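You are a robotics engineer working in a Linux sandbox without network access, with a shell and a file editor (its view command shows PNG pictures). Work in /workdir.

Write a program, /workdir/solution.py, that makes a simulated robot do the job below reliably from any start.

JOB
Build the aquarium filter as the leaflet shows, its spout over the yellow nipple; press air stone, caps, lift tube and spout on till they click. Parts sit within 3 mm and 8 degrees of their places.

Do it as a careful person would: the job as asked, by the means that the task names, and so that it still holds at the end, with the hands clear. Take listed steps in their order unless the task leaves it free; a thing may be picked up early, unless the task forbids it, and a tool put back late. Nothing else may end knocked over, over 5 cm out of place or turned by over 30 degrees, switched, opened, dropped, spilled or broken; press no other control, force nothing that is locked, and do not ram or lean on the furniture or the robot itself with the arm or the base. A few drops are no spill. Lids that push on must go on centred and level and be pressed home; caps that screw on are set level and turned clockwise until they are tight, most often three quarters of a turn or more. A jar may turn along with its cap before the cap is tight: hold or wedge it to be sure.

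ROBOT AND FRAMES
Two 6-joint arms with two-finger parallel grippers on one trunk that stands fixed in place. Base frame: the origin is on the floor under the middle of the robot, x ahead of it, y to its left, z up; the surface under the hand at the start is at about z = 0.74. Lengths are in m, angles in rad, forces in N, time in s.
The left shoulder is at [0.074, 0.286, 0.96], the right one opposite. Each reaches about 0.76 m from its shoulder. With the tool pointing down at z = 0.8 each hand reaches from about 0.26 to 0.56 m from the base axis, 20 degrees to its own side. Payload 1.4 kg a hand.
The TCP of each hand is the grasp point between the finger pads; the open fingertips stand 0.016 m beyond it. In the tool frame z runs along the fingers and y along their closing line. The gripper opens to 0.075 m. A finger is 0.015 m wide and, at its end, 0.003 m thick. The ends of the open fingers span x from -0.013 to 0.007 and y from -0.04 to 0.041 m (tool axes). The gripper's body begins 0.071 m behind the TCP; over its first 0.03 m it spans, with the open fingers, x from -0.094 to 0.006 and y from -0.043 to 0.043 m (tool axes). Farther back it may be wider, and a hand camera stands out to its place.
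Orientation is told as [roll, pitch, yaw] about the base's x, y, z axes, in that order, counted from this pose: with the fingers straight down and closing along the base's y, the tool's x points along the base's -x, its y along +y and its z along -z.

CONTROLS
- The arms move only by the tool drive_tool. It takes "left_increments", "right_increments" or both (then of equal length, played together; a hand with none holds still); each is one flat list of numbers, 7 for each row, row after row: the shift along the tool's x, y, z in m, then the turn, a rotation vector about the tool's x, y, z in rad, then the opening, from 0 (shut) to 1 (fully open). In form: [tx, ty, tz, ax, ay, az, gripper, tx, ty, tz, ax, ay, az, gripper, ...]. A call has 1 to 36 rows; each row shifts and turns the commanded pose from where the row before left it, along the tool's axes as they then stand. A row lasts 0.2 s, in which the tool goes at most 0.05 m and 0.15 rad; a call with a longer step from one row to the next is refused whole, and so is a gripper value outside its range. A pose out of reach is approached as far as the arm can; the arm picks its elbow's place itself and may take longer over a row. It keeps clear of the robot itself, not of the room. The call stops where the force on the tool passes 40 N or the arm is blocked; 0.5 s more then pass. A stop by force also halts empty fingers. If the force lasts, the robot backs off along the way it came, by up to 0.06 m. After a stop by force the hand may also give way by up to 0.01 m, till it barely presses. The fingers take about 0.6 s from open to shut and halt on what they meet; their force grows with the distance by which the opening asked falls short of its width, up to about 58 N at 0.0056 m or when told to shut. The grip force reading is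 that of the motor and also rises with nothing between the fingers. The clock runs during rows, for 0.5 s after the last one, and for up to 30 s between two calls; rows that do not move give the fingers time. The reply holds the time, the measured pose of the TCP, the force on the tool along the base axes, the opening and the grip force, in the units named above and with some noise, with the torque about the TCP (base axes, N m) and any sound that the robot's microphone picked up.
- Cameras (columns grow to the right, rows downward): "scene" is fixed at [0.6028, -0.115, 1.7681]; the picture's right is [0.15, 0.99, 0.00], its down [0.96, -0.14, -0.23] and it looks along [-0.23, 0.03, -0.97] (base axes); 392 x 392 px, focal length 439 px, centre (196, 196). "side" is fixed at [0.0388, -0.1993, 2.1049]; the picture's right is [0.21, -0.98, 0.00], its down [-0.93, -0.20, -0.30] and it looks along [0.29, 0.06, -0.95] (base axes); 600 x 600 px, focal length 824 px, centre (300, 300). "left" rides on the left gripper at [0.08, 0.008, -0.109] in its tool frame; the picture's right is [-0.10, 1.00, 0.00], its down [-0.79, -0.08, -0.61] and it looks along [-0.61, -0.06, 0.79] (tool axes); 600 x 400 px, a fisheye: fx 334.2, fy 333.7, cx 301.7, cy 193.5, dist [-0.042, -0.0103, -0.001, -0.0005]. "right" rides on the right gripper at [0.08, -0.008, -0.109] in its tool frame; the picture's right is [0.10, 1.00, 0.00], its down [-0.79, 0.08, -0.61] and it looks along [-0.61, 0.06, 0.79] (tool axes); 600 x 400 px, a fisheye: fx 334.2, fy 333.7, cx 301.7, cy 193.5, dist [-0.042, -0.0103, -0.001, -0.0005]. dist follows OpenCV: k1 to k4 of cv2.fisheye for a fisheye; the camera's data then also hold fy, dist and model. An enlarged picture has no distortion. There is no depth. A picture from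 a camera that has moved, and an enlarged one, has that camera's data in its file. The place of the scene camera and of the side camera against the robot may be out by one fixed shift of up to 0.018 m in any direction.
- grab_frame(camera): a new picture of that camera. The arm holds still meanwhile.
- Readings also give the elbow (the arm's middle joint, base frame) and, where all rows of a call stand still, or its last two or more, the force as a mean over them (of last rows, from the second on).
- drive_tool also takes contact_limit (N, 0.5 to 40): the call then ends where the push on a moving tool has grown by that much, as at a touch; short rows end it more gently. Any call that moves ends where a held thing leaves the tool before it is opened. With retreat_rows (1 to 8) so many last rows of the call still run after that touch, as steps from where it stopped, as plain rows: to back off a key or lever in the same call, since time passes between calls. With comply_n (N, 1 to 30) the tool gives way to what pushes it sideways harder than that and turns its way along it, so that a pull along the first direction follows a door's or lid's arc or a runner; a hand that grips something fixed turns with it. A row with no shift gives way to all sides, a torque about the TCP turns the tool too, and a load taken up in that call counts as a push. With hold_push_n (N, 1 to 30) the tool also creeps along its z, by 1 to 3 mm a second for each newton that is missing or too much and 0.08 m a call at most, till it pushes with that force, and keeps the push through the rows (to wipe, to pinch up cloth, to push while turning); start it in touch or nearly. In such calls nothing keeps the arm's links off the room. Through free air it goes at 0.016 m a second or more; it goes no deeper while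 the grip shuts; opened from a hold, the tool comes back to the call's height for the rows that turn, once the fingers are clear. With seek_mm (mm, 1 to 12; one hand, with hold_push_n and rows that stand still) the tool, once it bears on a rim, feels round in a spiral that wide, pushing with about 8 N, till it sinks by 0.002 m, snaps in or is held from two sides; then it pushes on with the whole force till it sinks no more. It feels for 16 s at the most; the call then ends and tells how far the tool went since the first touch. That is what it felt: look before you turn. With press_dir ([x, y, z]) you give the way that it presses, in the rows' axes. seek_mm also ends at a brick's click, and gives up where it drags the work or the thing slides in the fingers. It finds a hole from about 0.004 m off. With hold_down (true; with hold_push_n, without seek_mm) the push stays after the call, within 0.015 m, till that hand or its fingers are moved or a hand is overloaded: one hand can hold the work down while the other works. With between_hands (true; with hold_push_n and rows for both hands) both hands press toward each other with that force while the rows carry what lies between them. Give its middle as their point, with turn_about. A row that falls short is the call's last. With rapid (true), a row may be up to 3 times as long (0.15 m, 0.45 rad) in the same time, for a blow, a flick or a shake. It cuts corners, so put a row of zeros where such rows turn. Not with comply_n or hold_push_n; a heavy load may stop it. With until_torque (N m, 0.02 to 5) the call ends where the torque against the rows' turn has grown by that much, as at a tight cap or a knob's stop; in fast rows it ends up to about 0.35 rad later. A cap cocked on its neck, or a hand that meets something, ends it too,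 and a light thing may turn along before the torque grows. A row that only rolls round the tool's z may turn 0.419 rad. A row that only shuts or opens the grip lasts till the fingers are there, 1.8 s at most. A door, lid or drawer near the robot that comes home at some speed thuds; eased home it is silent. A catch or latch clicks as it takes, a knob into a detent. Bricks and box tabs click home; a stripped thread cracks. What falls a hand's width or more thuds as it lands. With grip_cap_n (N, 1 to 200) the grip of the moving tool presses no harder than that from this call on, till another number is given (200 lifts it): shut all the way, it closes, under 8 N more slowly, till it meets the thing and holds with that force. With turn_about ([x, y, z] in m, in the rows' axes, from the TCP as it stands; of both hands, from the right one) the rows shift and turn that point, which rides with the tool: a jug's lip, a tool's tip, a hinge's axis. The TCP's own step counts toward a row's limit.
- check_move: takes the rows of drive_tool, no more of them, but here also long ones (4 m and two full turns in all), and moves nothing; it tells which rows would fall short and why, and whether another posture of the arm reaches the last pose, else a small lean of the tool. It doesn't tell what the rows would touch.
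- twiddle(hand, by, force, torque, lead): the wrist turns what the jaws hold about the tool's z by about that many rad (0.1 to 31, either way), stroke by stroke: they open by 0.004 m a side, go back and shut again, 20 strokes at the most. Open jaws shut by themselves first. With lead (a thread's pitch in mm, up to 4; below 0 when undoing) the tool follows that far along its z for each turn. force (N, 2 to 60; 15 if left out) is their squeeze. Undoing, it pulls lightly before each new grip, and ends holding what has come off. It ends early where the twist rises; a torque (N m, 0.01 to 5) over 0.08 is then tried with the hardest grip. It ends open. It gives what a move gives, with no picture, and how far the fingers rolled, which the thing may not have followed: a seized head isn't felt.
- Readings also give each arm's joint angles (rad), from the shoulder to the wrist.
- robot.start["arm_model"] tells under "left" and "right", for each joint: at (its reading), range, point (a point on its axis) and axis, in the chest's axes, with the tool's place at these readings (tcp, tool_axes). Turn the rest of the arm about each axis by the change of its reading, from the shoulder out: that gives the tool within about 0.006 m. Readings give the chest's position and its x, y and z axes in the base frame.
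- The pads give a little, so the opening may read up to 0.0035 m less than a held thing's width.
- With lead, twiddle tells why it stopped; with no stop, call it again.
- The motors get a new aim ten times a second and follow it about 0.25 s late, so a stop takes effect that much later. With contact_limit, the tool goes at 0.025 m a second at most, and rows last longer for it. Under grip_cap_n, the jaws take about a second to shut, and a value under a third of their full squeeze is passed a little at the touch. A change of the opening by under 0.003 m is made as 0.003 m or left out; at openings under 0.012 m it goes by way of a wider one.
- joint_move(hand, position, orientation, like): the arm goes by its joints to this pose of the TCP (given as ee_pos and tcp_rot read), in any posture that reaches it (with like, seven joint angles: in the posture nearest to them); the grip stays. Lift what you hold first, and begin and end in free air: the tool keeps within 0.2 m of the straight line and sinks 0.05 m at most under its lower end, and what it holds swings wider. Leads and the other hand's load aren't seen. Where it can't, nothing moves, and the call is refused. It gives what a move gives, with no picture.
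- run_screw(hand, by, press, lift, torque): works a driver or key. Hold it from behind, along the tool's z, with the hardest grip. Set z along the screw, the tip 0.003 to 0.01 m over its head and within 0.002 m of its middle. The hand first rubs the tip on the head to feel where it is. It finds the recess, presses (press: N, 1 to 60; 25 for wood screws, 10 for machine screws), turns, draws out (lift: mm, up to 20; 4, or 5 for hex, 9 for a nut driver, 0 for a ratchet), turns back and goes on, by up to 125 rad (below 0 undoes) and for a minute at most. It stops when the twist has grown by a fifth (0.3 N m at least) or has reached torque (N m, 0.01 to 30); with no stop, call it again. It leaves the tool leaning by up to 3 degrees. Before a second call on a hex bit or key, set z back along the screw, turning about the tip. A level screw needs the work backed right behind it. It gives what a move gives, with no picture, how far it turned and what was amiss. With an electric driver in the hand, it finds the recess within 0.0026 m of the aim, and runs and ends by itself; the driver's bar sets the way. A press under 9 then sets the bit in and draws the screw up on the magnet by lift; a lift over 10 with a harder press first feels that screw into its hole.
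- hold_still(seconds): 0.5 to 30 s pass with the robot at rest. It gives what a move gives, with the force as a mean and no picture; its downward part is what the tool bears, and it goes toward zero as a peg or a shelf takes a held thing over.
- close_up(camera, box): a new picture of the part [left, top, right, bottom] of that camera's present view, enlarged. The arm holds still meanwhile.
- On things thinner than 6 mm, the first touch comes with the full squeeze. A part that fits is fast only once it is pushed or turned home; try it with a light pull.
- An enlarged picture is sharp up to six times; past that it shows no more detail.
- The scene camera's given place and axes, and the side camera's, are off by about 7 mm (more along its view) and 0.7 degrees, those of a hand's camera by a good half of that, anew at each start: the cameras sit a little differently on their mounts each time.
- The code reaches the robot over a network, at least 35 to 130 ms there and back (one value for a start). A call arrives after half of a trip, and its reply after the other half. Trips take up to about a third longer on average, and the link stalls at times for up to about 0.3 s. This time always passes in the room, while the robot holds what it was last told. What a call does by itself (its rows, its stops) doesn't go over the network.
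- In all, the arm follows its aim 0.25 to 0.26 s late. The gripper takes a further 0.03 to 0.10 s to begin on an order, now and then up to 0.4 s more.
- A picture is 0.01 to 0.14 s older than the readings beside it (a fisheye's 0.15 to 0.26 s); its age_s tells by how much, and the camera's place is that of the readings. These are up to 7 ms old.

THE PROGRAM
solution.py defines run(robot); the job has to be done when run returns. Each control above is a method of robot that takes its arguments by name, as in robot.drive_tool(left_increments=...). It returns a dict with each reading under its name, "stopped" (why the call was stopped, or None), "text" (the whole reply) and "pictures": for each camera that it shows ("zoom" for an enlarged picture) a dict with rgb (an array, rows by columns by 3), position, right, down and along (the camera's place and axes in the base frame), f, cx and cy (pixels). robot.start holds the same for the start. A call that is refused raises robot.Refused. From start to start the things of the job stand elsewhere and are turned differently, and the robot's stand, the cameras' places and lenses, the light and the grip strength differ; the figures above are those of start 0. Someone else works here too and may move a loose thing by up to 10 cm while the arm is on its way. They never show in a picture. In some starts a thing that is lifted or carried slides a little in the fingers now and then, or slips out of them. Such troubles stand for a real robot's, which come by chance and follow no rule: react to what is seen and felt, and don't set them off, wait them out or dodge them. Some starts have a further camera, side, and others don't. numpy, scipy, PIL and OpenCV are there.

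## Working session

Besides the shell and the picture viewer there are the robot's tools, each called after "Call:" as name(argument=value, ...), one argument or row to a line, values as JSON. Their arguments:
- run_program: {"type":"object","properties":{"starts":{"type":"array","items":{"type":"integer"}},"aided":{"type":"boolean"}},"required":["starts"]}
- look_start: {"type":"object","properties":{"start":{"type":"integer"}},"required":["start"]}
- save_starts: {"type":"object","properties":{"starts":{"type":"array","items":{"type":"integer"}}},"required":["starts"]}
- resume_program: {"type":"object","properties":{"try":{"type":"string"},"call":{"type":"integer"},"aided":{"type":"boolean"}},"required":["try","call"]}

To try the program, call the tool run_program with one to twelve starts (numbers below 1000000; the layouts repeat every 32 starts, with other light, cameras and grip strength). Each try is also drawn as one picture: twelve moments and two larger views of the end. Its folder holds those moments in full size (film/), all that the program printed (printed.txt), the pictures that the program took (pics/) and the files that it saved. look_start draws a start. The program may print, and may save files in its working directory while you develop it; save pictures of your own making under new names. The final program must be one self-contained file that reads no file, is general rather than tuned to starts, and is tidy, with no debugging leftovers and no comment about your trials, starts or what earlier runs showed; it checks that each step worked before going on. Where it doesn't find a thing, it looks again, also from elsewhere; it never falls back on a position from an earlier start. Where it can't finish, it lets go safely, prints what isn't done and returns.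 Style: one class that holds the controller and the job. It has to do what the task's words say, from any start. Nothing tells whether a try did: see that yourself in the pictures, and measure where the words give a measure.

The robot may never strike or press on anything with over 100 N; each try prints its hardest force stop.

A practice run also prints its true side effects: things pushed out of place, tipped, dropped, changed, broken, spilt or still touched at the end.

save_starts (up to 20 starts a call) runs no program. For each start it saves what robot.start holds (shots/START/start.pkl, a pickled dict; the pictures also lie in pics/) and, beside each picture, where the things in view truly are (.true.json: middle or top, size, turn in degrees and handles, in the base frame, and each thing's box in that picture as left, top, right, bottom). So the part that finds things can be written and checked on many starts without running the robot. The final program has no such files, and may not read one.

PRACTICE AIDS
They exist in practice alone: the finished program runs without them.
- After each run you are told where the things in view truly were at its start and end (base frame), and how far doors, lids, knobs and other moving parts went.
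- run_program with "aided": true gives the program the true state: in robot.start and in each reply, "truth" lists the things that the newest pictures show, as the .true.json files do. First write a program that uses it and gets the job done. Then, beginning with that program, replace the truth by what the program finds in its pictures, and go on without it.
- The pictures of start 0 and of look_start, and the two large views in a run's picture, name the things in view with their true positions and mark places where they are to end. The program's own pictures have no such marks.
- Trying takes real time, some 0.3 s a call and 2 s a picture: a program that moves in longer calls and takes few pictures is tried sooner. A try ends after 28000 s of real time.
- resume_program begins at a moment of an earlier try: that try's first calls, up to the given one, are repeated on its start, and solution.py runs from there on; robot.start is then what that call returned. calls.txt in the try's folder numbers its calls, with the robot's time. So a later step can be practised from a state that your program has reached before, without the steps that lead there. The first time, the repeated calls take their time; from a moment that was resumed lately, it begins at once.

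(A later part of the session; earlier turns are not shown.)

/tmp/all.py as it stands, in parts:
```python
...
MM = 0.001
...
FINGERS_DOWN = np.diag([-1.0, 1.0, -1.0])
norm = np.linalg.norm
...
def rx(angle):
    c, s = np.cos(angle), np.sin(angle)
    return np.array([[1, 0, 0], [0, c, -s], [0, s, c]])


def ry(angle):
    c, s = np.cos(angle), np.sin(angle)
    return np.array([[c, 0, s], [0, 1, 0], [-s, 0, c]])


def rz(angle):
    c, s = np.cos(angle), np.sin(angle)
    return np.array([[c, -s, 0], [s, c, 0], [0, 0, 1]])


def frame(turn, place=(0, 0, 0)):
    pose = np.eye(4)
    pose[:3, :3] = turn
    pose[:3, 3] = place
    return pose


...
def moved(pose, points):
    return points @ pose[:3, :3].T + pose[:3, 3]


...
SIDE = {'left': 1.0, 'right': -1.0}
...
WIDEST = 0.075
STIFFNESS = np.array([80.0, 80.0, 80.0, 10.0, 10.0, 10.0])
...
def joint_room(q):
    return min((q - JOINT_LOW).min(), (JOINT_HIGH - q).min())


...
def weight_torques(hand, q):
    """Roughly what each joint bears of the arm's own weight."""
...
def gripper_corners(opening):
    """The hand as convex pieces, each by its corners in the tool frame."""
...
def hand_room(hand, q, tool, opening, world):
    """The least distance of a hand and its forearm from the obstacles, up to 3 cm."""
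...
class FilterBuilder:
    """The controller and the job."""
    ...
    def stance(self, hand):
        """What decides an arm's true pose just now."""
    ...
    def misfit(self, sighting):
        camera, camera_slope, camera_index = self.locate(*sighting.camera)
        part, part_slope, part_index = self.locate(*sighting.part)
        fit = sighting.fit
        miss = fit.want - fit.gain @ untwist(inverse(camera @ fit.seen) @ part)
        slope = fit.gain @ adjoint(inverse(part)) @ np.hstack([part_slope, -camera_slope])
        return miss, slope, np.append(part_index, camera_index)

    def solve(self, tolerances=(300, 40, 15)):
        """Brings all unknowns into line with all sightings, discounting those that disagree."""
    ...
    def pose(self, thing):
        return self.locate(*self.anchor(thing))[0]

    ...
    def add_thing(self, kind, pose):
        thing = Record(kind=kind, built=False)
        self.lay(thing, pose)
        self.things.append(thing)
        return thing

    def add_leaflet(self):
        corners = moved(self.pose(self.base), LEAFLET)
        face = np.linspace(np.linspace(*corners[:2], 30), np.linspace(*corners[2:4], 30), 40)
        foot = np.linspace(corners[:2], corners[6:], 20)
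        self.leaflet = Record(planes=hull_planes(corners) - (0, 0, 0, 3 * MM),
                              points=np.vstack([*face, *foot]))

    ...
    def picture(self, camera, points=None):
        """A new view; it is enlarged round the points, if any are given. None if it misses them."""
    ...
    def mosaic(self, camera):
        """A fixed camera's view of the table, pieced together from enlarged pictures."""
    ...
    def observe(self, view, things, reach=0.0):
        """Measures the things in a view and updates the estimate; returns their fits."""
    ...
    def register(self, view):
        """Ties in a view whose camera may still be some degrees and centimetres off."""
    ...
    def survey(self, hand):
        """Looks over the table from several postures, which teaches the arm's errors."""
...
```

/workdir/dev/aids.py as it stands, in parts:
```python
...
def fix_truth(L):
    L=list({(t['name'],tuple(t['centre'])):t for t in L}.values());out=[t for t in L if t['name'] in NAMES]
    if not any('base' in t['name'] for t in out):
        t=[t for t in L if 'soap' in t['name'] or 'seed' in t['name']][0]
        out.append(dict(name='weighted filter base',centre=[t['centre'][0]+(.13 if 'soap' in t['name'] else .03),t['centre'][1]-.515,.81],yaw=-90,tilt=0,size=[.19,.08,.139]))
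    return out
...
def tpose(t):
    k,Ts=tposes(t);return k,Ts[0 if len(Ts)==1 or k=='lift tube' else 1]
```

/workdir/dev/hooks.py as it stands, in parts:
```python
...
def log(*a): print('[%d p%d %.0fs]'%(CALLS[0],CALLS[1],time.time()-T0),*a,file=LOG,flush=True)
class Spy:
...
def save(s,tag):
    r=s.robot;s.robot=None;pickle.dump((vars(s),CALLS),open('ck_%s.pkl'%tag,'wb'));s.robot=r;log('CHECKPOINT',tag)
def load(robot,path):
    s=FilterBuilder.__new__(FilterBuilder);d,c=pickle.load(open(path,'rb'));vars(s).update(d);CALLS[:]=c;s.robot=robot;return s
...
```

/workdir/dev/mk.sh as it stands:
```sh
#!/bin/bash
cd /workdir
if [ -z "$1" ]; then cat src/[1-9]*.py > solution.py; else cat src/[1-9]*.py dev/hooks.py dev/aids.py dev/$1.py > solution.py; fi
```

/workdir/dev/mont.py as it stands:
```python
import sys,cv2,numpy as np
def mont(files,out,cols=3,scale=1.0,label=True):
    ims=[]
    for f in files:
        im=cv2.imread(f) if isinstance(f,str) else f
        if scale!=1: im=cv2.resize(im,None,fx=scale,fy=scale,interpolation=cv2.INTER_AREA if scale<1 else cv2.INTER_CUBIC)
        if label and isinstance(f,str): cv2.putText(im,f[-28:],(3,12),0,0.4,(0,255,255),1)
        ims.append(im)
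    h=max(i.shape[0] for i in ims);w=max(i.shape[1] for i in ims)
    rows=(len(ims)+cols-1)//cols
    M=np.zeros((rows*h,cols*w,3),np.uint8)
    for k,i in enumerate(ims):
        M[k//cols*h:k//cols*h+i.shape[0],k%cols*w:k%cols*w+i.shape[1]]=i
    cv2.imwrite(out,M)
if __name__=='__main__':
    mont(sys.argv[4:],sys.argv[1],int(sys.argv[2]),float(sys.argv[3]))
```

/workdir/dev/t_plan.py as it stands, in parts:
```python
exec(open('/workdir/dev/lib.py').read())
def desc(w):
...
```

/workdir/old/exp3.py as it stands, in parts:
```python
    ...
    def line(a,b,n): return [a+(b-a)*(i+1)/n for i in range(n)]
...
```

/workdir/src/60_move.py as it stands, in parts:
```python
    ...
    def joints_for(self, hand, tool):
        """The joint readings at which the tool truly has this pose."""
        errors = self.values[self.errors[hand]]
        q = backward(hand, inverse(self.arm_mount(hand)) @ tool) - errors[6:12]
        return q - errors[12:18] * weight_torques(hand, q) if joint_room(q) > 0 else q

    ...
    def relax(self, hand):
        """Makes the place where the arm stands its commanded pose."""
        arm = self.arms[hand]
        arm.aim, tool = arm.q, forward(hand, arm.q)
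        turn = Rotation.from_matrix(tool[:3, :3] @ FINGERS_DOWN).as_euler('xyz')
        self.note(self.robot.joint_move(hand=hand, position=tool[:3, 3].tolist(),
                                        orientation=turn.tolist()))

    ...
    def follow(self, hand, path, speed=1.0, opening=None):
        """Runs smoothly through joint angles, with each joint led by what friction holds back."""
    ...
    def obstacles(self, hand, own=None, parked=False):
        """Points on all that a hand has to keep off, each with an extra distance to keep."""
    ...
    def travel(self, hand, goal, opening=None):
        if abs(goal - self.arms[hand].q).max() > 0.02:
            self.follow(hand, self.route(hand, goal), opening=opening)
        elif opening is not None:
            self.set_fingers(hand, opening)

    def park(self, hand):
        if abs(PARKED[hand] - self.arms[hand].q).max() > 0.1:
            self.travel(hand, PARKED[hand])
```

```bash
cd /workdir && cat src/60_move.py src/65_plan.py src/70_work.py; cat dev/hooks.py dev/aids.py dev/x1.py dev/lib.py
```

```text
    # ------------------------------------------------------------ moving

    def note(self, reply):
        for hand, arm in self.arms.items():
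            arm.q, arm.opening = read_joints(reply, hand), reply[hand + '_gripper_width']
            arm.force = np.array(reply[hand + '_contact_force'])
        self.clicks += any(sound in reply['text'] for sound in ('snap', 'click'))
        return reply

    def joints_for(self, hand, tool):
        """The joint readings at which the tool truly has this pose."""
        errors = self.values[self.errors[hand]]
        q = backward(hand, inverse(self.arm_mount(hand)) @ tool) - errors[6:12]
        return q - errors[12:18] * weight_torques(hand, q) if joint_room(q) > 0 else q

    def tool_at(self, hand, q):
        errors = self.values[self.errors[hand]]
        sag = errors[12:18] * weight_torques(hand, q)
        return self.arm_mount(hand) @ forward(hand, q + errors[6:12] + sag)

    def relax(self, hand):
        """Makes the place where the arm stands its commanded pose."""
        arm = self.arms[hand]
        arm.aim, tool = arm.q, forward(hand, arm.q)
        turn = Rotation.from_matrix(tool[:3, :3] @ FINGERS_DOWN).as_euler('xyz')
        self.note(self.robot.joint_move(hand=hand, position=tool[:3, 3].tolist(),
                                        orientation=turn.tolist()))

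    def drive(self, hand, aims, opening=None, **options):
        """Commands these joint angles, one set a row."""
        arm = self.arms[hand]
        arm.order = arm.order if opening is None else opening
        for first in range(0, len(aims), 36):
            batch = [arm.aim, *aims[first:first + 36]]
            poses = [forward(hand, q) for q in batch]
            rows = [[*untwist(inverse(a) @ b), arm.order / WIDEST] for a, b in zip(poses, poses[1:])]
            options[hand + '_increments'] = np.ravel(rows).tolist()
            reply = self.note(self.robot.drive_tool(**options))
            arm.aim = batch[-1]
            if reply['stopped']:
                arm.aim = arm.q
                raise RuntimeError(f"the {hand} arm stopped: {reply['stopped']}")

    def follow(self, hand, path, speed=1.0, opening=None):
        """Runs smoothly through joint angles, with each joint led by what friction holds back."""
        arm = self.arms[hand]
        path = np.clip([arm.q, *path], JOINT_LOW - (0, 0, 0.1, 0, 0, 0), JOINT_HIGH)
        poses = [forward(hand, q) for q in path]
        steps = [untwist(inverse(a) @ b) for a, b in zip(poses, poses[1:])]
        lengths = np.maximum([max(norm(s[:3]) / 0.035, norm(s[3:]) / 0.11) for s in steps],
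                             abs(np.diff(path, axis=0)).max(1) / 0.18) + 1e-9
        count = int(lengths.sum() / speed + 2.5)
        pace = np.minimum(np.minimum(np.arange(1, count + 1), np.arange(count, 0, -1)), 2.5)
        rows = np.transpose([np.interp(np.cumsum(pace) / pace.sum() * lengths.sum(),
                                       np.append(0, np.cumsum(lengths)), joint) for joint in path.T])
        lead, mark, heading, aims = arm.aim - arm.q, arm.q, np.zeros(6), []
        for q in [*rows, rows[-1]]:
            turning = abs(q - mark) > 0.001
            heading, mark = np.where(turning, np.sign(q - mark), heading), np.where(turning, q, mark)
            change = np.select([heading > 0, heading < 0], arm.lag, np.clip(lead, *arm.lag[::-1])) - lead
            lead = lead + change / max(1, abs(change).sum() / 0.035)
            aims.append(q + lead)
        before = arm.q
        self.drive(hand, aims, opening)
        for lag, sign in zip(arm.lag, (1, -1)):
            ran = (heading == sign) & (abs(arm.q - before) + abs(rows[-1] - arm.q) > 0.002)
            felt = sign * np.clip(sign * (arm.aim - arm.q), -FRICTION_LAG, 2.5 * FRICTION_LAG)
            lag[ran] += 0.6 * (felt - lag)[ran]

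    def straight(self, hand, goal, speed=0.5, opening=None):
        start = self.tool(hand)
        step = untwist(inverse(start) @ goal)
        count = int(norm(step[:3]) / 0.01 + norm(step[3:]) / 0.1) + 1
        slack = self.arms[hand].q - self.joints_for(hand, start)
        self.follow(hand, [self.joints_for(hand, start @ twist(step * (i + 1) / count)) + slack
                           for i in range(count)], speed, opening)

    def settle(self, hand, goal, tolerance, point=np.zeros(3), height_matters=1.0):
        """Goes straight to a pose and corrects till a point of the tool frame is at its place."""
        for _ in range(5):
            self.straight(hand, goal, 0.3)
            miss = (moved(goal, point) - moved(self.tool(hand), point)) * (1, 1, height_matters)
            if norm(miss) < tolerance:
                break
        return norm(miss)

    def set_fingers(self, hand, opening, **options):
        self.drive(hand, [self.arms[hand].aim] * 3, opening, **options)

    def obstacles(self, hand, own=None, parked=False):
        """Points on all that a hand has to keep off, each with an extra distance to keep."""
        clouds = [(moved(self.pose(thing), SKIN[thing.kind]), 0)
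                  for thing in self.others(own) if thing.hand != hand]
        if self.leaflet:
            clouds.append((self.leaflet.points, 6 * MM))
        other = OTHER[hand]
        q = PARKED[other] if parked else self.arms[other].q
        joints, tool = chain(other, q)[2], self.tool_at(other, q)
        clouds += [(np.linspace(a, b, 6), 0.05) for a, b in zip(joints[1:4], joints[2:5])]
        clouds.append((moved(tool, np.vstack(gripper_corners(self.arms[other].opening))), 0.02))
        return Record(points=np.vstack([points for points, _ in clouds]),
                      pads=np.concatenate([np.full(len(points), pad) for points, pad in clouds]))

    def route_room(self, hand, path, world):
        """The room round the hand and its load at each point of a path."""
        arm, load = self.arms[hand], self.held(hand)
        opening = arm.opening if load else WIDEST
        corners = np.vstack(gripper_corners(opening))
        if load:
            hold = inverse(self.tool(hand)) @ self.pose(load)
            corners = np.vstack([corners, moved(hold, SKIN[load.kind])])
        rooms = []
        for q in path:
            tool = self.tool_at(hand, q)
            rooms.append(min(hand_room(hand, q, tool, opening, world), free_height(tool, corners)))
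            if load:
                rooms[-1] = min(rooms[-1], part_room(load.kind, tool @ hold, world))
        return np.array(rooms)

    def route(self, hand, goal):
        """The shortest of some detours to the goal's joint angles that keeps off everything."""
        start, world = self.arms[hand].q, self.obstacles(hand)

        def detours(q):
            tool = self.tool_at(hand, q)
            lifted = [np.clip(self.joints_for(hand, raised(tool @ shift(0, 0, -back), up)),
                              JOINT_LOW, JOINT_HIGH)
                      for up, back in ((0.03, 0), (0.07, 0), (0.13, 0), (0.05, 0.06))]
            drawn_in = np.append(q[0], PARKED[hand][1:])
            return [[q], *([q, via] for via in lifted), [q, drawn_in], [q, lifted[1], drawn_in]]

        routes = [a + b[::-1] for a, b in itertools.product(detours(start), detours(goal))]
        best = -np.inf, None
        for stops in sorted(routes, key=lambda stops: norm(np.diff(stops, axis=0), axis=1).sum()):
            path = [start] + [q for a, b in zip(stops, stops[1:])
                              for q in joint_line(a, b, int(norm(b - a) / 0.06) + 1)]
            rooms = self.route_room(hand, path, world)
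            tcp = np.array([forward(hand, q)[:3, 3] for q in path])
            wanted = np.minimum(*(rooms[end] - 2 * MM + 0.15 * norm(tcp - tcp[end], axis=1)
                                  for end in (0, -1)))
            best = max(best, ((rooms - np.minimum(wanted, 0.02)).min(), path), key=lambda b: b[0])
            if best[0] >= 0:
                break
        if best[0] < -0.015:
            raise RuntimeError(f'no free way for the {hand} hand')
        return best[1][1:]

    def travel(self, hand, goal, opening=None):
        if abs(goal - self.arms[hand].q).max() > 0.02:
            self.follow(hand, self.route(hand, goal), opening=opening)
        elif opening is not None:
            self.set_fingers(hand, opening)

    def park(self, hand):
        if abs(PARKED[hand] - self.arms[hand].q).max() > 0.1:
            self.travel(hand, PARKED[hand])

    # ------------------------------------------------------------ choosing grips

    def seat(self, kind, side):
        return self.pose(self.base) @ shift(0, side * POST_SPACING, STEPS[kind].seat)

    def way_on_table(self, hand, kind, grip, pose, world):
        """The best way to take or to leave a resting part in this grip, or None."""
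        tools = pose @ grip.poses
        heights = free_height(tools, grip.corners)
        usable = (heights > 1.2 * MM) & (tools[:, 2, 2] < -0.5) & (abs(tools[:, 2, 1]) < 0.55)
        ways = []
        for hold, tool, height in zip(grip.poses[usable], tools[usable], heights[usable]):
            q = self.joints_for(hand, tool)
            cost = strain(q) + 4 * abs(tool[2, 1]) + np.exp(-height / (2 * MM))
            if cost < np.inf and moved(tool, grip.corners)[:, 0].min() > 0.15:
                ways.append(Record(hand=hand, grip=grip, hold=hold, tool=tool, q=q, cost=cost))
        best = None
        for way in sorted(ways, key=lambda way: way.cost):
            if best and best.cost < way.cost:
                break
            own = moved(inverse(way.hold), SKIN[kind])
            if finger_distance(grip.width, own).min() < -MM or body_distance(own).min() < 5 * MM:
                continue
            room = min(hand_room(hand, way.q, raised(way.tool, up), grip.gape, world)
                       for up in (0, 0.02, HOVER))
            room = min(room, free_height(way.tool, grip.corners[grip.corners[:, 2] < -0.02]))
            way.cost += (1.5 * np.exp(-room / (5 * MM))
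                         + 0.3 * strain(self.joints_for(hand, raised(way.tool, HOVER))))
            if room > 2 * MM and way.cost < (best.cost if best else np.inf):
                best = way
        return best

    def way_on_seat(self, hand, kind, grip, seat, world):
        """The best way to set a part on in this grip, or None.

        A part that slides down a post may have to be let go somewhat above its seat.
        """
        step = STEPS[kind]
        above = step.entry - step.seat + 0.015
        ways = []
        for hold, tool in zip(grip.poses, seat @ grip.poses):
            cost = strain(self.joints_for(hand, raised(tool, above))) if tool[2, 2] < 0.1 else np.inf
            if cost < np.inf:
                ways.append(Record(hand=hand, grip=grip, hold=hold, tool=tool,
                                   cost=cost + (2 if step.clicks else 0.5) * (1 + tool[2, 2])))
        best = None
        for way in sorted(ways, key=lambda way: way.cost):
            for way.fall in np.arange(0, MM if step.clicks else min(0.06, above - 0.035), 0.004):
                if best and best.cost < way.cost + 30 * way.fall:
                    break
                tool = raised(way.tool, way.fall)
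                q = self.joints_for(hand, tool)
                room = min(hand_room(hand, q, tool, grip.gape, world),
                           hand_room(hand, q, tool, grip.width, world),
                           free_height(tool, grip.corners))
                cost = way.cost + 30 * way.fall + 0.5 * strain(q) + 1.5 * np.exp(-room / (4 * MM))
                if room > 2.5 * MM and cost < (best.cost if best else np.inf):
                    best = Record(**{**vars(way), 'cost': cost})
        return best

    def plan(self, thing, seat):
        """How to take a thing and where to: its seat or, failing that, a handier resting place."""
        kind, pose = thing.kind, self.pose(thing)
        worlds = {hand: self.obstacles(hand, thing, parked=True) for hand in SIDE}

        def on_table(pose, choices):
            ways = {(hand, i): self.way_on_table(hand, kind, GRIPS[kind][i], pose, worlds[hand])
                    for hand, i in choices}
            return {choice: way for choice, way in ways.items() if way}

        def on_seat(choices):
            ways = {(hand, i): self.way_on_seat(hand, kind, GRIPS[kind][i], seat, worlds[hand])
                    for hand, i in choices}
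            return {choice: way for choice, way in ways.items() if way}

        def cheapest(takes, leaves, rest=None):
            return min((Record(take=takes[choice], leave=way, rest=rest,
                               cost=takes[choice].cost + way.cost + way.grip.cost)
                        for choice, way in leaves.items() if choice in takes),
                       key=lambda move: move.cost, default=Record(cost=np.inf))

        choices = list(itertools.product(SIDE, range(len(GRIPS[kind]))))
        takes = on_table(pose, choices)
        best = cheapest(takes, on_seat(takes))
        if best.cost < 8 or not takes:
            return best
        seatings = on_seat(choices)
        for place in self.spare_places(worlds['left']):
            for rest in rest_poses(kind, place):
                if part_room(kind, rest, worlds['left']) < 0.012:
                    continue
                onward = cheapest(on_table(rest, seatings), seatings).cost + 2
                if onward < best.cost:
                    move = cheapest(takes, on_table(rest, takes), rest)
                    move.cost += onward
                    best = min(best, move, key=lambda move: move.cost)
            if best.cost < 9:
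                break
        return best

    def spare_places(self, world):
        """Free places on the table round the base, the roomiest first."""
        places = moved(self.pose(self.base), np.array(list(itertools.product(
            np.arange(-0.16, 0.09, 0.03), np.arange(-0.27, 0.28, 0.03), [0]))))
        places = places[abs(places[:, 1]) < 0.2]
        low = world.points[world.points[:, 2] < TABLE + 0.06, :2]
        rooms = [min(norm(low - place[:2], axis=1).min(), 0.09) - 0.1 * norm(place[:2] - (0.36, 0))
                 for place in places]
        chosen = []
        for place in places[np.argsort(rooms)[::-1]]:
            if len(chosen) < 8 and all(norm(place - other) > 0.05 for other in chosen):
                chosen.append(place)
        return chosen

    # ------------------------------------------------------------ handling

    def survey(self, hand):
        """Looks over the table from several postures, which teaches the arm's errors."""
        side, middle, views = SIDE[hand], self.pose(self.base)[1, 3] / 2, []
        for x, y, z, heading, tilt, lean in SURVEY:
            turn = rz(side * heading) @ ry(-tilt) @ rx(side * lean) @ FINGERS_DOWN
            q = self.joints_for(hand, frame(turn, (x, middle + side * y, TABLE + z)))
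            self.travel(hand, np.clip(q, JOINT_LOW + 0.1, JOINT_HIGH - 0.1), WIDEST)
            views.append(self.picture(hand))
            self.register(views[-1])
        self.park(hand)
        return views

    def skin(self, thing):
        return moved(self.pose(thing), SKIN[thing.kind])

    def look(self, camera, points=None):
        view = self.picture(camera, points)
        if view:
            view.fits = dict(zip(map(id, self.things), self.observe(view, self.things, 5 * MM)))
        return view

    def take(self, thing, way):
        hand, step = way.hand, STEPS[thing.kind]
        self.park(OTHER[hand])
        self.travel(hand, self.joints_for(hand, raised(way.tool, HOVER)), way.grip.gape)
        self.look(hand)
        self.straight(hand, raised(self.pose(thing) @ way.hold, 0.015))
        self.look(hand, self.skin(thing))
        self.settle(hand, raised(self.pose(thing) @ way.hold, 0.005), 2 * MM)
        self.settle(hand, self.pose(thing) @ way.hold, MM)
        self.set_fingers(hand, 0, grip_cap_n=step.squeeze)
        off = untwist(inverse(self.tool(hand)) @ self.pose(thing) @ way.hold) * (1, 0, 1, 0, 1, 0)
        self.expect(thing, self.tool(hand) @ twist(off) @ inverse(way.hold),
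                    (MM, 0.4 * MM, MM, 0.015, 0.02, 0.015), hand)
        self.straight(hand, raised(self.tool(hand), HOVER))
        self.look(hand, self.skin(thing))

    def tool_to_put(self, thing, pose):
        """The tool's pose that brings the thing in it to a pose, with the least spin."""
        now = self.pose(thing)
        if thing.kind != 'spout':
            turn = pose[:3, :3].T @ now[:3, :3]
            pose = pose @ frame(rz(np.arctan2(turn[1, 0] - turn[0, 1], turn[0, 0] + turn[1, 1])))
        return pose @ inverse(now) @ self.tool(thing.hand)

    def bring(self, thing, pose, tolerance):
        foot = (inverse(self.tool(thing.hand)) @ self.pose(thing))[:3, 3]
        return self.settle(thing.hand, self.tool_to_put(thing, pose), tolerance, foot, 0.3)

    def put_down(self, thing, way, rest):
        hand = thing.hand
        self.travel(hand, self.joints_for(hand, raised(way.tool, HOVER)))
        self.look(hand)
        self.bring(thing, raised(rest, 0.006), 3 * MM)
        self.straight(hand, self.tool_to_put(thing, raised(rest, -MM)))
        pose = self.pose(thing)
        self.set_fingers(hand, way.grip.gape)
        self.lay(thing, frame(rest[:3, :3], (*pose[:2, 3], rest[2, 3])))
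        self.straight(hand, raised(self.tool(hand), HOVER))
        self.look(hand)

    def lean(self, hand, point, force, rows=3):
        """Pushes a point of the hand straight down with this force, and not at all sideways."""
        arm = self.arms[hand]
        tool, read = self.tool(hand), forward(hand, arm.q)
        errors = self.values[self.errors[hand]]
        mount = self.arm_mount(hand)
        slope = point_jacobian(hand, arm.q + errors[6:12], moved(inverse(mount), point))
        aim = arm.q - force * mount[2, :3] @ slope / STIFFNESS
        self.drive(hand, joint_line(arm.aim, aim, max(rows, int(abs(aim - arm.aim).sum() / 0.09) + 1)))


import pickle,time,glob,json,os,traceback
np.set_printoptions(precision=1,suppress=True,linewidth=190)
LOG=open('log.txt','w');T0=time.time();CALLS=[0,0]
def log(*a): print('[%d p%d %.0fs]'%(CALLS[0],CALLS[1],time.time()-T0),*a,file=LOG,flush=True)
class Spy:
    def __init__(s,r): s.r=r;s.start=r.start;s.Refused=r.Refused;s.truth=r.start.get('truth');s.last=r.start
    def __getattr__(s,n):
        def f(**k):
            r=getattr(s.r,n)(**k);CALLS[0]+=1;CALLS[1]+=bool(r.get('pictures'))
            if r.get('truth'): s.truth=r['truth']
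            if 'time' in r: s.last=r
            ex=[l for l in r['text'].split('\n') if not l.startswith(('left_','right_','time','chest','left joints','right joints'))]
            if r.get('stopped') or ex and not r.get('pictures'): log('   TEXT',n,r.get('stopped'),ex)
            return r
        return f
def wrap(name):
    old=getattr(FilterBuilder,name)
    def deco(f): setattr(FilterBuilder,name,lambda s,*a,**k:f(s,lambda:old(s,*a,**k),*a,**k))
    return deco
@wrap('look')
def _(s,go,camera,points=None,**k):
    A=s.tool(camera) if camera in SIDE else np.eye(4);v=go()
    if v is None: log('look',camera,'none');return v
    d=((s.tool(camera) if camera in SIDE else A)-A)[:3,3]*1e3
    chi={id(x.fit):(s.misfit(x)[0]**2).sum() for x in s.sightings if x.camera[0] is v.link}
    log('look',camera,d,' '.join('%s%s:%.2f/%.0f%%/%.0f'%('*' if t.hand else '+' if t.built else '',t.kind[:4],f.match,f.share*100,chi.get(id(f),-1)) for t in s.things for f in [v.fits.get(id(t))] if f and (t.hand or t is s.base or f.match<.5 or chi.get(id(f),0)>25 or points is not None)))
    cv2.imwrite('v%03d.jpg'%CALLS[1],draw(v,[(t.kind,s.pose(t)) for t in s.things],1,190));return v
@wrap('settle')
def _(s,go,*a,**k):
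    n=CALLS[0];r=go();log('  settle tol %.1f miss %.1f in %d'%(a[2]*1e3,r*1e3,CALLS[0]-n));return r
def save(s,tag):
    r=s.robot;s.robot=None;pickle.dump((vars(s),CALLS),open('ck_%s.pkl'%tag,'wb'));s.robot=r;log('CHECKPOINT',tag)
def load(robot,path):
    s=FilterBuilder.__new__(FilterBuilder);d,c=pickle.load(open(path,'rb'));vars(s).update(d);CALLS[:]=c;s.robot=robot;return s
def rel_truth(s,kind):
    s.robot.grab_frame(camera='scene');L=fix_truth(s.robot.truth);b=np.array([t for t in L if 'base' in t['name']][0]['centre']);b[2]=.74
    return [((np.array(t['centre'])-b)*1e3,t['tilt'],t['foot_top_z']) for t in L if NAMES[t['name']]==kind and norm((t['centre']-b)[:2])<.075],b*1e3
NAMES={'green media cup':'cup','ceramic filter ring':'ring','green cup lid':'lid','coarse black sponge':'black sponge','fine blue sponge':'blue sponge','black end cap':'cap','blue air stone':'air stone','clear lift tube':'lift tube','green outlet spout':'spout','weighted filter base':'base'}
def tposes(t):
    kind=NAMES[t['name']];y=np.radians(t['yaw']);tl=np.radians(t['tilt']);out=[]
    Rs=[np.eye(3)] if not tl else [ry(tl),ry(-tl)] if kind!='spout' else [rx(a*tl)@rz(c+b) for a in(1,-1) for c in(1.57,-1.57) for b in(.175,-.175)]
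    for R in Rs:
        R=rz(y)@R@rz({'spout':-np.pi/2,'base':np.pi/2}.get(kind,0))
        if kind=='spout' and R[2,0]<-0.01: continue
        T=frame(R,np.array(t['centre'])-R@[-0.0098 if kind=='spout' else 0,0,t['size'][2]/2])
        if not tl: T[2,3]=.74
        out.append(T)
    return kind,out
def shot_truth(s):
    T={}
    for f in glob.glob(f'/workdir/shots/{s}/pics/*.true.json'):
        for t in json.load(open(f))['things']: T[t['name'],tuple(t['centre'])]=t
    return fix_truth(T.values())
def fix_truth(L):
    L=list({(t['name'],tuple(t['centre'])):t for t in L}.values());out=[t for t in L if t['name'] in NAMES]
    if not any('base' in t['name'] for t in out):
        t=[t for t in L if 'soap' in t['name'] or 'seed' in t['name']][0]
        out.append(dict(name='weighted filter base',centre=[t['centre'][0]+(.13 if 'soap' in t['name'] else .03),t['centre'][1]-.515,.81],yaw=-90,tilt=0,size=[.19,.08,.139]))
    return out
def draw(v,items,scale=1,gain=1):
    im=cv2.resize((v.rgb[...,::-1]*gain).clip(0,255).astype(np.uint8),None,fx=scale,fy=scale,interpolation=cv2.INTER_CUBIC)
    for kind,T in items:
        M=inverse(v.pose)@T;cam=inverse(M)[:3,3]
        if M[2,3]<.01: continue
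        X=shape_edges(SHAPES[kind],cam,norm(cam)/v.focal[0]*6/scale);uv,n=edge_lines(v,M,X)
        for p,s in zip((uv+.5)*scale-.5,X['outline']):
            if abs(p).max()<5000: cv2.circle(im,(int(round(p[0])),int(round(p[1]))),1,(0,0,255) if s else (0,255,255),-1)
    return im
def tpose(t):
    k,Ts=tposes(t);return k,Ts[0 if len(Ts)==1 or k=='lift tube' else 1]
def run(robot):
    robot=Spy(robot);B=FilterBuilder(robot)
    for t in fix_truth(robot.start['truth']):
        k,T=tpose(t)
        if k=='air stone': T[2,3]=.747
        th=B.add_thing(k,T)
        if k=='base': B.base=th;B.add_leaflet()
    for h in SIDE: B.relax(h)
    for h in SIDE: B.park(h)
    for c in B.fixed_cameras: v=B.mosaic(c);B.register(v);cv2.imwrite('mosaic_%s.jpg'%c,draw(v,[(t.kind,B.pose(t)) for t in B.things],1,190))
    for h in SIDE: B.survey(h);log(h,B.values[B.errors[h]]*1e3)
    for k,step in STEPS.items():
        for side in ((1,-1) if step.count==2 else (0,)):
            save(B,k[:4].strip()+str(side))
            th=max([t for t in B.things if t.kind==k and not t.built],key=lambda t:B.pose(t)[1,3]*side)
            while True:
                m=B.plan(th,B.seat(k,side));log('PLAN',k,m.cost,m.take.hand,m.rest is not None);B.take(th,m.take);log('width',B.arms[m.take.hand].opening)
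                if m.rest is None: break
                B.put_down(th,m.leave,m.rest)
            h=th.hand;w=m.leave;up=step.entry-step.seat;arm=B.arms[h]
            at=lambda z:raised(B.seat(k,side),z)
            def rep(tag): log('   ',tag,(inverse(at(0))@B.pose(th))[:3,3]*1e3,'tilt',np.degrees(B.pose(th)[:2,2]),'F',arm.force,'w %.4f'%arm.opening)
            B.travel(h,B.joints_for(h,raised(w.tool,up+.015)));B.look(h);rep('hover')
            B.bring(th,at(up+.008),1.5*MM)
            zone=np.vstack([B.skin(th),moved(at(up-.025),SKIN[k])])
            B.look(h,zone);rep('own')
            if step.clicks:
                for c in B.fixed_cameras: B.look(c,np.vstack([B.skin(th),B.skin(B.base)]));rep(c)
            B.bring(th,at(up+.003),.5*MM if step.clicks else MM);rep('aligned')
            if step.clicks: log(rel_truth(B,k))
            for d in(.001,.005,.009): B.straight(h,B.tool_to_put(th,at(up-d)));rep('in %.0f'%((up-d)*1e3))
            if up>.02: B.straight(h,B.tool_to_put(th,at(w.fall+.012)),.3);rep('down');B.straight(h,B.tool_to_put(th,at(w.fall)),.3);rep('down')
            if step.clicks:
                B.look(h,zone);B.set_fingers(h,0,grip_cap_n=200);n=B.clicks
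                for F in(2,4,7,10,13,16,19,22,25,28):
                    B.lean(h,B.pose(th)[:3,3],F);rep('press %d'%F)
                    if B.clicks>n: break
                B.lean(h,B.pose(th)[:3,3],0);rep('relaxed')
            B.set_fingers(h,w.grip.gape);B.expect(th,at(0),(MM,MM,3*MM,.02,.02,.05));th.built=True
            B.straight(h,raised(B.tool(h)@shift(0,0,-.02),.02));B.look(h);rep('placed');log(rel_truth(B,k))
    for h in SIDE: B.park(h)
import glob,pickle,sys,time,json,os
for _f in sorted(glob.glob('/workdir/src/[1-9]*.py')): pass
_src=''.join(open(_f).read() for _f in sorted(glob.glob('/workdir/src/[1-9]*.py')))
open('/tmp/all.py','w').write(_src)
exec(compile(_src,'/tmp/all.py','exec'))
sys.path.append('/workdir/dev')
from mont import mont
np.set_printoptions(precision=3,suppress=True,linewidth=190)
exec(open('/workdir/dev/aids.py').read())
```

View /workdir/start0/pics/000_side.png

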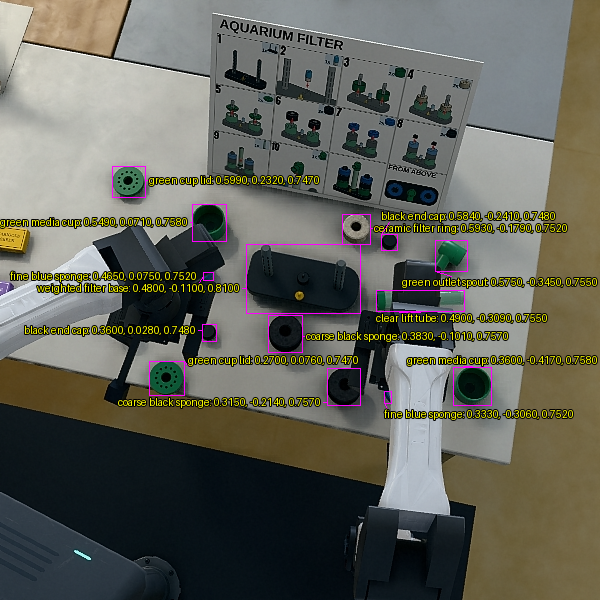

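```bash
cd /workdir && ls runs; ls runs/009_start0 | head -30; ls runs/009_start0/pics | head -40; cat runs/009_start0/pics/$(ls runs/009_start0/pics | grep json | tail -1); head -c 900 runs/009_start0/calls.txt; df -h /workdir | tail -1; du -sh runs
```

```text
003_start21
003_start29
003_start3
004_start0
005_start0
005_start21
006_start11
006_start16
006_start23
006_start27
007_start0
008_start0
009_start0
010_start0
calls.txt
ck_air0.pkl
film
film.png
log.txt
mosaic_scene.jpg
mosaic_side.jpg
pics
printed.txt
solution.py
v038.jpg
v039.jpg
v040.jpg
v041.jpg
v042.jpg
v043.jpg
v044.jpg
v045.jpg
v046.jpg
v047.jpg
v048.jpg
v049.jpg
v051.jpg
000_left.json
000_left.png
000_right.json
000_right.png
000_scene.json
000_scene.png
000_side.json
000_side.png
006_scene.json
006_scene.png
007_zoom.json
007_zoom.png
008_zoom.json
008_zoom.png
009_zoom.json
009_zoom.png
010_zoom.json
010_zoom.png
011_zoom.json
011_zoom.png
012_zoom.json
012_zoom.png
013_zoom.json
013_zoom.png
014_zoom.json
014_zoom.png
015_zoom.json
015_zoom.png
016_zoom.json
016_zoom.png
017_zoom.json
017_zoom.png
018_zoom.json
018_zoom.png
019_side.json
019_side.png
020_zoom.json
020_zoom.png
021_zoom.json
021_zoom.png
{"position": [0.3529, -0.0382, 0.7769], "right": [0.5039, 0.8612, 0.0658], "down": [-0.2603, 0.0788, 0.9623], "along": [0.8236, -0.5021, 0.2639], "f": 1113.6, "cx": 317.8, "cy": 507.0, "age_s": 0.208}1 0.8 s joint_move
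2 1.6 s joint_move
3 5.6 s drive_tool
4 8.5 s drive_tool
5 8.6 s grab_frame
6 8.7 s close_up
7 8.8 s close_up
8 8.9 s close_up
9 9.1 s close_up
10 9.2 s close_up
11 9.3 s close_up
12 9.4 s close_up
13 9.5 s close_up
14 9.6 s close_up
15 9.7 s close_up
16 9.8 s close_up
17 10.0 s close_up
18 11.0 s grab_frame
19 11.2 s close_up
20 11.3 s close_up
21 11.4 s close_up
22 11.5 s close_up
23 11.7 s close_up
24 11.8 s close_up
25 11.9 s close_up
26 12.0 s close_up
27 12.2 s close_up
28 16.3 s drive_tool
29 16.4 s grab_frame
30 19.2 s drive_tool
31 19.3 s grab_frame
32 23.4 s drive_tool
33 23.6 s grab_frame
34 26.4 s drive_tool
35 26.6 s grab_frame
36 32.1 s drive_tool
37 32.2 s grab_frame
38 36.0 s drive_tool
39 36.1 s grab_frame
40 39.4 s drive_tool
41 39.5 s grab_frame
42 43.9 s drive_tool
43 47.1 s drive_tool
44 47.2 s grab_frame
45 50.2 s drive_tool
46 50.3 s grab_frame
4/dev/vda        252G  2.1G   80G   3% /
455M	runs
```

```bash
cd /workdir && python3 - <<'E'
import re
s=open('dev/hooks.py').read()
s=s.replace("""            if r.get('truth'): s.truth=r['truth']
""","""            pickle.dump((CALLS[0],n,k,{**r,'pictures':{c:{a:b for a,b in p.items() if a!='rgb'} for c,p in (r.get('pictures') or {}).items()}}),REPL);REPL.flush()
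            if r.get('truth'): s.truth=r['truth']
""")
s=s.replace("LOG=open('log.txt','w');","LOG=open('log.txt','w');REPL=open('replies.pkl','wb');")
open('dev/hooks.py','w').write(s)
E
cat > dev/x3.py <<'E'
def run(robot):
    robot=Spy(robot);B=FilterBuilder(robot);out=[]
    for t in fix_truth(robot.start['truth']):
        k,T=tpose(t)
        if k=='air stone': T[2,3]=.747
        th=B.add_thing(k,T)
        if k=='base': B.base=th;B.add_leaflet()
    for h in SIDE: B.relax(h)
    for h in SIDE: B.park(h)
    for c in B.fixed_cameras: v=B.mosaic(c);B.register(v)
    rng=np.random.default_rng(1);b=B.pose(B.base)[:3,3]
    for h in SIDE:
        B.survey(h);qs=[];world=B.obstacles(h)
        while len(qs)<45:
            R=rz(rng.uniform(-2,2))@ry(rng.uniform(-1.2,.8))@rx(rng.uniform(-.5,.5))@FINGERS_DOWN
            T=frame(R,b+[rng.uniform(-.2,.05),rng.uniform(-.2,.2),rng.uniform(.1,.25)]);q=B.joints_for(h,T)
            cam=moved(T,np.array([.08,0,-.109]));al=R@[-.61,0,.79];P=np.array([B.pose(t)[:3,3] for t in B.things])-cam
            if joint_room(q)<.08 or (P@al/norm(P,axis=1)>.85).sum()<4 or hand_room(h,q,T,WIDEST,world)<.029 or moved(T,np.vstack(gripper_corners(WIDEST)))[:,0].min()<.16: continue
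            qs.append(q)
        while qs:
            q=qs.pop(int(np.argmin([norm(x-B.arms[h].q) for x in qs])))
            try: B.travel(h,q,WIDEST)
            except RuntimeError as e: log(e);continue
            for j in range(2):
                if j: B.follow(h,[q+rng.choice([-.02,.02],6)])
                v=B.picture(h);B.priors[-1]=np.eye(6)/.005**2;v.stance.aim=B.arms[h].aim;v.stance.call=CALLS[0];v.stance.force=B.arms[h].force
                B.observe(v,B.things,10*MM);B.observe(v,B.things)
        B.park(h)
    save(B,'end')
E
dev/mk.sh x3
```

```text
(no output)
```

Call:
run_program(
  starts=[0,21],
  aided=true,
)

```text
start 0: the program ran to its end; ended at 742 s after 419 calls; force stops 0; side effects: none; picture: runs/011_start0/film.png
truly, at the start (base frame, m): green media cup middle [0.549, 0.071, 0.758], turned -92.0 degrees; ceramic filter ring middle [0.341, 0.164, 0.752], turned 55.0 degrees; green cup lid middle [0.599, 0.232, 0.747], turned -97.0 degrees; coarse black sponge middle [0.383, -0.101, 0.757], turned -92.0 degrees; fine blue sponge middle [0.465, 0.075, 0.752], turned -55.0 degrees; green media cup middle [0.36, -0.417, 0.758], turned -64.0 degrees; ceramic filter ring middle [0.593, -0.179, 0.752], turned -88.0 degrees; green cup lid middle [0.27, 0.076, 0.747], turned -74.0 degrees; coarse black sponge middle [0.315, -0.214, 0.757], turned 158.0 degrees; fine blue sponge middle [0.333, -0.306, 0.752], turned -83.0 degrees; black end cap middle [0.36, 0.028, 0.748], turned -26.0 degrees; black end cap middle [0.584, -0.241, 0.748], turned -56.0 degrees; blue air stone middle [0.405, -0.324, 0.747], turned 0.0 degrees; clear lift tube middle [0.49, -0.309, 0.755], turned -75.0 degrees; green outlet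 spout middle [0.575, -0.345, 0.755], turned 158.0 degrees; weighted filter base middle [0.48, -0.11, 0.81], turned -90.0 degrees
truly, at the end (base frame, m): green media cup middle [0.549, 0.071, 0.758], turned -92.0 degrees; ceramic filter ring middle [0.341, 0.164, 0.752], turned 55.0 degrees; green cup lid middle [0.599, 0.232, 0.747], turned -97.0 degrees; coarse black sponge middle [0.383, -0.101, 0.757], turned -92.0 degrees; fine blue sponge middle [0.465, 0.075, 0.752], turned -55.0 degrees; green media cup middle [0.36, -0.417, 0.758], turned -64.0 degrees; ceramic filter ring middle [0.593, -0.179, 0.752], turned -88.0 degrees; green cup lid middle [0.27, 0.076, 0.747], turned -74.0 degrees; coarse black sponge middle [0.315, -0.214, 0.757], turned 158.0 degrees; fine blue sponge middle [0.333, -0.306, 0.752], turned -83.0 degrees; black end cap middle [0.36, 0.028, 0.748], turned -26.0 degrees; black end cap middle [0.584, -0.241, 0.748], turned -56.0 degrees; blue air stone middle [0.405, -0.324, 0.747], turned 0.0 degrees; clear lift tube middle [0.49, -0.309, 0.755], turned -75.0 degrees; green outlet spout middle [0.575, -0.345, 0.755], turned 158.0 degrees; lavender soap middle [0.35, 0.405, 0.75], turned -86.0 degrees

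start 21: the program ran to its end; ended at 766 s after 422 calls; force stops 0; side effects: none; picture: runs/011_start21/film.png
truly, at the start (base frame, m): green media cup middle [0.567, 0.07, 0.758], turned 170.0 degrees; ceramic filter ring middle [0.332, 0.301, 0.752], turned -18.0 degrees; green cup lid middle [0.301, -0.008, 0.747], turned 158.0 degrees; coarse black sponge middle [0.439, 0.31, 0.757], turned 108.0 degrees; fine blue sponge middle [0.373, 0.161, 0.752], turned -167.0 degrees; green media cup middle [0.561, -0.298, 0.758], turned 99.0 degrees; ceramic filter ring middle [0.391, 0.061, 0.752], turned -3.0 degrees; green cup lid middle [0.388, -0.184, 0.747], turned -141.0 degrees; coarse black sponge middle [0.461, -0.293, 0.757], turned -114.0 degrees; fine blue sponge middle [0.588, -0.129, 0.752], turned -118.0 degrees; black end cap middle [0.621, 0.271, 0.748], turned -9.0 degrees; black end cap middle [0.365, -0.337, 0.748], turned 163.0 degrees; blue air stone middle [0.4, -0.011, 0.747], turned -130.0 degrees; clear lift tube middle [0.559, -0.049, 0.755], turned -123.0 degrees; green outlet spout middle [0.476, -0.172, 0.755], turned 87.0 degrees; weighted filter base middle [0.48, -0.01, 0.81], turned -90.0 degrees
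truly, at the end (base frame, m): green media cup middle [0.567, 0.07, 0.758], turned 170.0 degrees; ceramic filter ring middle [0.332, 0.301, 0.752], turned -18.0 degrees; green cup lid middle [0.301, -0.008, 0.747], turned 158.0 degrees; coarse black sponge middle [0.439, 0.31, 0.757], turned 108.0 degrees; fine blue sponge middle [0.373, 0.161, 0.752], turned -167.0 degrees; green media cup middle [0.561, -0.298, 0.758], turned 99.0 degrees; ceramic filter ring middle [0.391, 0.061, 0.752], turned -3.0 degrees; green cup lid middle [0.388, -0.184, 0.747], turned -141.0 degrees; coarse black sponge middle [0.461, -0.293, 0.757], turned -114.0 degrees; fine blue sponge middle [0.588, -0.129, 0.752], turned -118.0 degrees; black end cap middle [0.621, 0.271, 0.748], turned -9.0 degrees; black end cap middle [0.365, -0.337, 0.748], turned 163.0 degrees; blue air stone middle [0.4, -0.011, 0.747], turned -130.0 degrees; clear lift tube middle [0.559, -0.049, 0.755], turned -123.0 degrees; green outlet spout middle [0.476, -0.172, 0.755], turned 87.0 degrees; lavender soap middle [0.35, 0.505, 0.75], turned -86.0 degrees
```

```bash
cd /workdir && cat > dev/t_err.py <<'E'
exec(open('/workdir/dev/lib.py').read())
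def plot(series,path,W=300,H=220):
    rows=[]
    for row in series:
        ims=[]
        for name,x,y,c in row:
            im=np.full((H,W,3),255,np.uint8);x0,x1,y0,y1=x.min(),x.max(),y.min(),y.max()
            px=lambda a,b:(int(10+(a-x0)/(x1-x0+1e-9)*(W-20)),int(H-10-(b-y0)/(y1-y0+1e-9)*(H-40)))
            cv2.line(im,px(0,y0),px(0,y1),(200,200,200))
            for a,b,k in zip(x,y,c): cv2.circle(im,px(a,b),2,(0,0,255) if k>0 else (255,0,0),-1)
            cv2.putText(im,'%s x %.2f..%.2f y %.0f..%.0f'%(name,x0,x1,y0,y1),(3,14),0,.42,(0,0,0));cv2.rectangle(im,(0,0),(W-1,H-1),(0,0,0));ims.append(im)
        rows.append(np.hstack(ims))
    cv2.imwrite(path,np.vstack(rows))
S=[];D={}
for st in (0,21):
    B=FilterBuilder.__new__(FilterBuilder);vars(B).update(pickle.load(open(f'runs/011_start{st}/ck_end.pkl','rb'))[0])
    for i,p in enumerate(B.priors):
        if p.shape==(6,6) and np.allclose(p,p[0,0]*np.eye(6)): B.priors[i]=np.eye(6)/.005**2
    B.solve((100,30,15,15))
    for h in SIDE:
        sts=list({id(s.camera[1]):s.camera[1] for s in B.sightings if s.camera[1] and s.camera[1].hand==h and hasattr(s.camera[1],'aim')}.values())
        E=np.array([s.causes@B.values[s.index[6:]] for s in sts])*1e3;G=np.array([weight_torques(h,s.q) for s in sts]);L=np.array([s.aim-s.q for s in sts])
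        print(st,h,len(sts),'slack rms',np.std([B.values[s.index[-6:]] for s in sts],0)*1e3);print(B.values[B.errors[h]].reshape(5,6)*1e3)
        S.append([('%s q%d'%(h[0],j+1),(G+L*STIFFNESS*(j==0))[:,j],E[:,j],L[:,j]) for j in range(6)]);D[st,h]=E,G,L,np.array([s.q for s in sts])
    ch={}
    for s in B.sightings: ch.setdefault([t.kind for t in B.things if t.link is s.part[0]][0],[]).append((B.misfit(s)[0]**2).sum())
    print({k:np.percentile(v,[50,90,98]).round(0).tolist() for k,v in ch.items()})
plot(S,'/tmp/err.png');pickle.dump(D,open('/tmp/err.pkl','wb'))
E
python3 dev/t_err.py
```

```text
0 left 90 slack rms [1.589 1.172 1.436 1.351 1.415 1.207]
[[ -0.25    1.139  -1.48    1.809 -20.768   1.234]
 [  8.778  -3.336   7.136  -2.045  22.844  22.009]
 [  0.      1.497   0.597   5.236  10.117   0.168]
 [ -2.454  -0.805  -0.313  -0.197  -0.982  -0.807]
 [ -1.052   3.398  -4.611   1.763   2.997   3.649]]
0 right 90 slack rms [3.012 2.219 2.47  2.093 1.565 1.611]
[[-15.836   0.63    1.393  -3.513 -10.974   1.157]
 [  8.224 -12.283  25.728 -91.141  10.139 -11.734]
 [  0.      0.979  -1.153  10.483  11.82    0.164]
 [ -2.162  -0.118  -0.79   -0.458  -0.731  -0.727]
 [  1.013   0.765  -8.904  -3.091  -0.636  -1.248]]
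{'cup': [4.0, 11.0, 14.0], 'lid': [1.0, 4.0, 13.0], 'black sponge': [1.0, 3.0, 4.0], 'blue sponge': [1.0, 3.0, 7.0], 'ring': [1.0, 3.0, 11.0], 'cap': [1.0, 2.0, 3.0], 'air stone': [1.0, 2.0, 3.0], 'lift tube': [3.0, 7.0, 15.0], 'spout': [2.0, 4.0, 8.0], 'base': [5.0, 15.0, 34.0]}
21 left 90 slack rms [1.74  1.446 1.349 1.942 1.312 1.38 ]
[[ -4.168   5.043  -2.92    2.677 -19.837   1.187]
 [  8.45   -1.141   9.962  12.917  16.172 -48.045]
 [  0.      1.317  -1.574   6.784   9.818   0.345]
 [ -2.128  -0.954  -0.252  -0.471  -0.659  -0.787]
 [ -2.037  -1.741  -3.843   7.67   -4.853  -3.921]]
21 right 90 slack rms [1.504 1.295 1.445 1.863 1.309 1.078]
[[ 12.594  -0.528  -5.288  -1.04  -11.297  -1.506]
 [-10.698  -6.642  17.711  69.545 -43.718  21.3  ]
 [  0.      1.131  -2.796   9.272   7.974   0.006]
 [ -2.995  -0.918   0.052  -0.466  -1.253  -0.479]
 [ -1.231  -0.715   4.189  -2.531   2.382   3.237]]
{'cup': [5.0, 10.0, 16.0], 'ring': [2.0, 5.0, 9.0], 'lid': [2.0, 3.0, 4.0], 'black sponge': [1.0, 2.0, 3.0], 'blue sponge': [1.0, 2.0, 4.0], 'cap': [1.0, 2.0, 2.0], 'air stone': [1.0, 2.0, 3.0], 'lift tube': [3.0, 7.0, 16.0], 'spout': [2.0, 6.0, 10.0], 'base': [7.0, 13.0, 18.0]}
```

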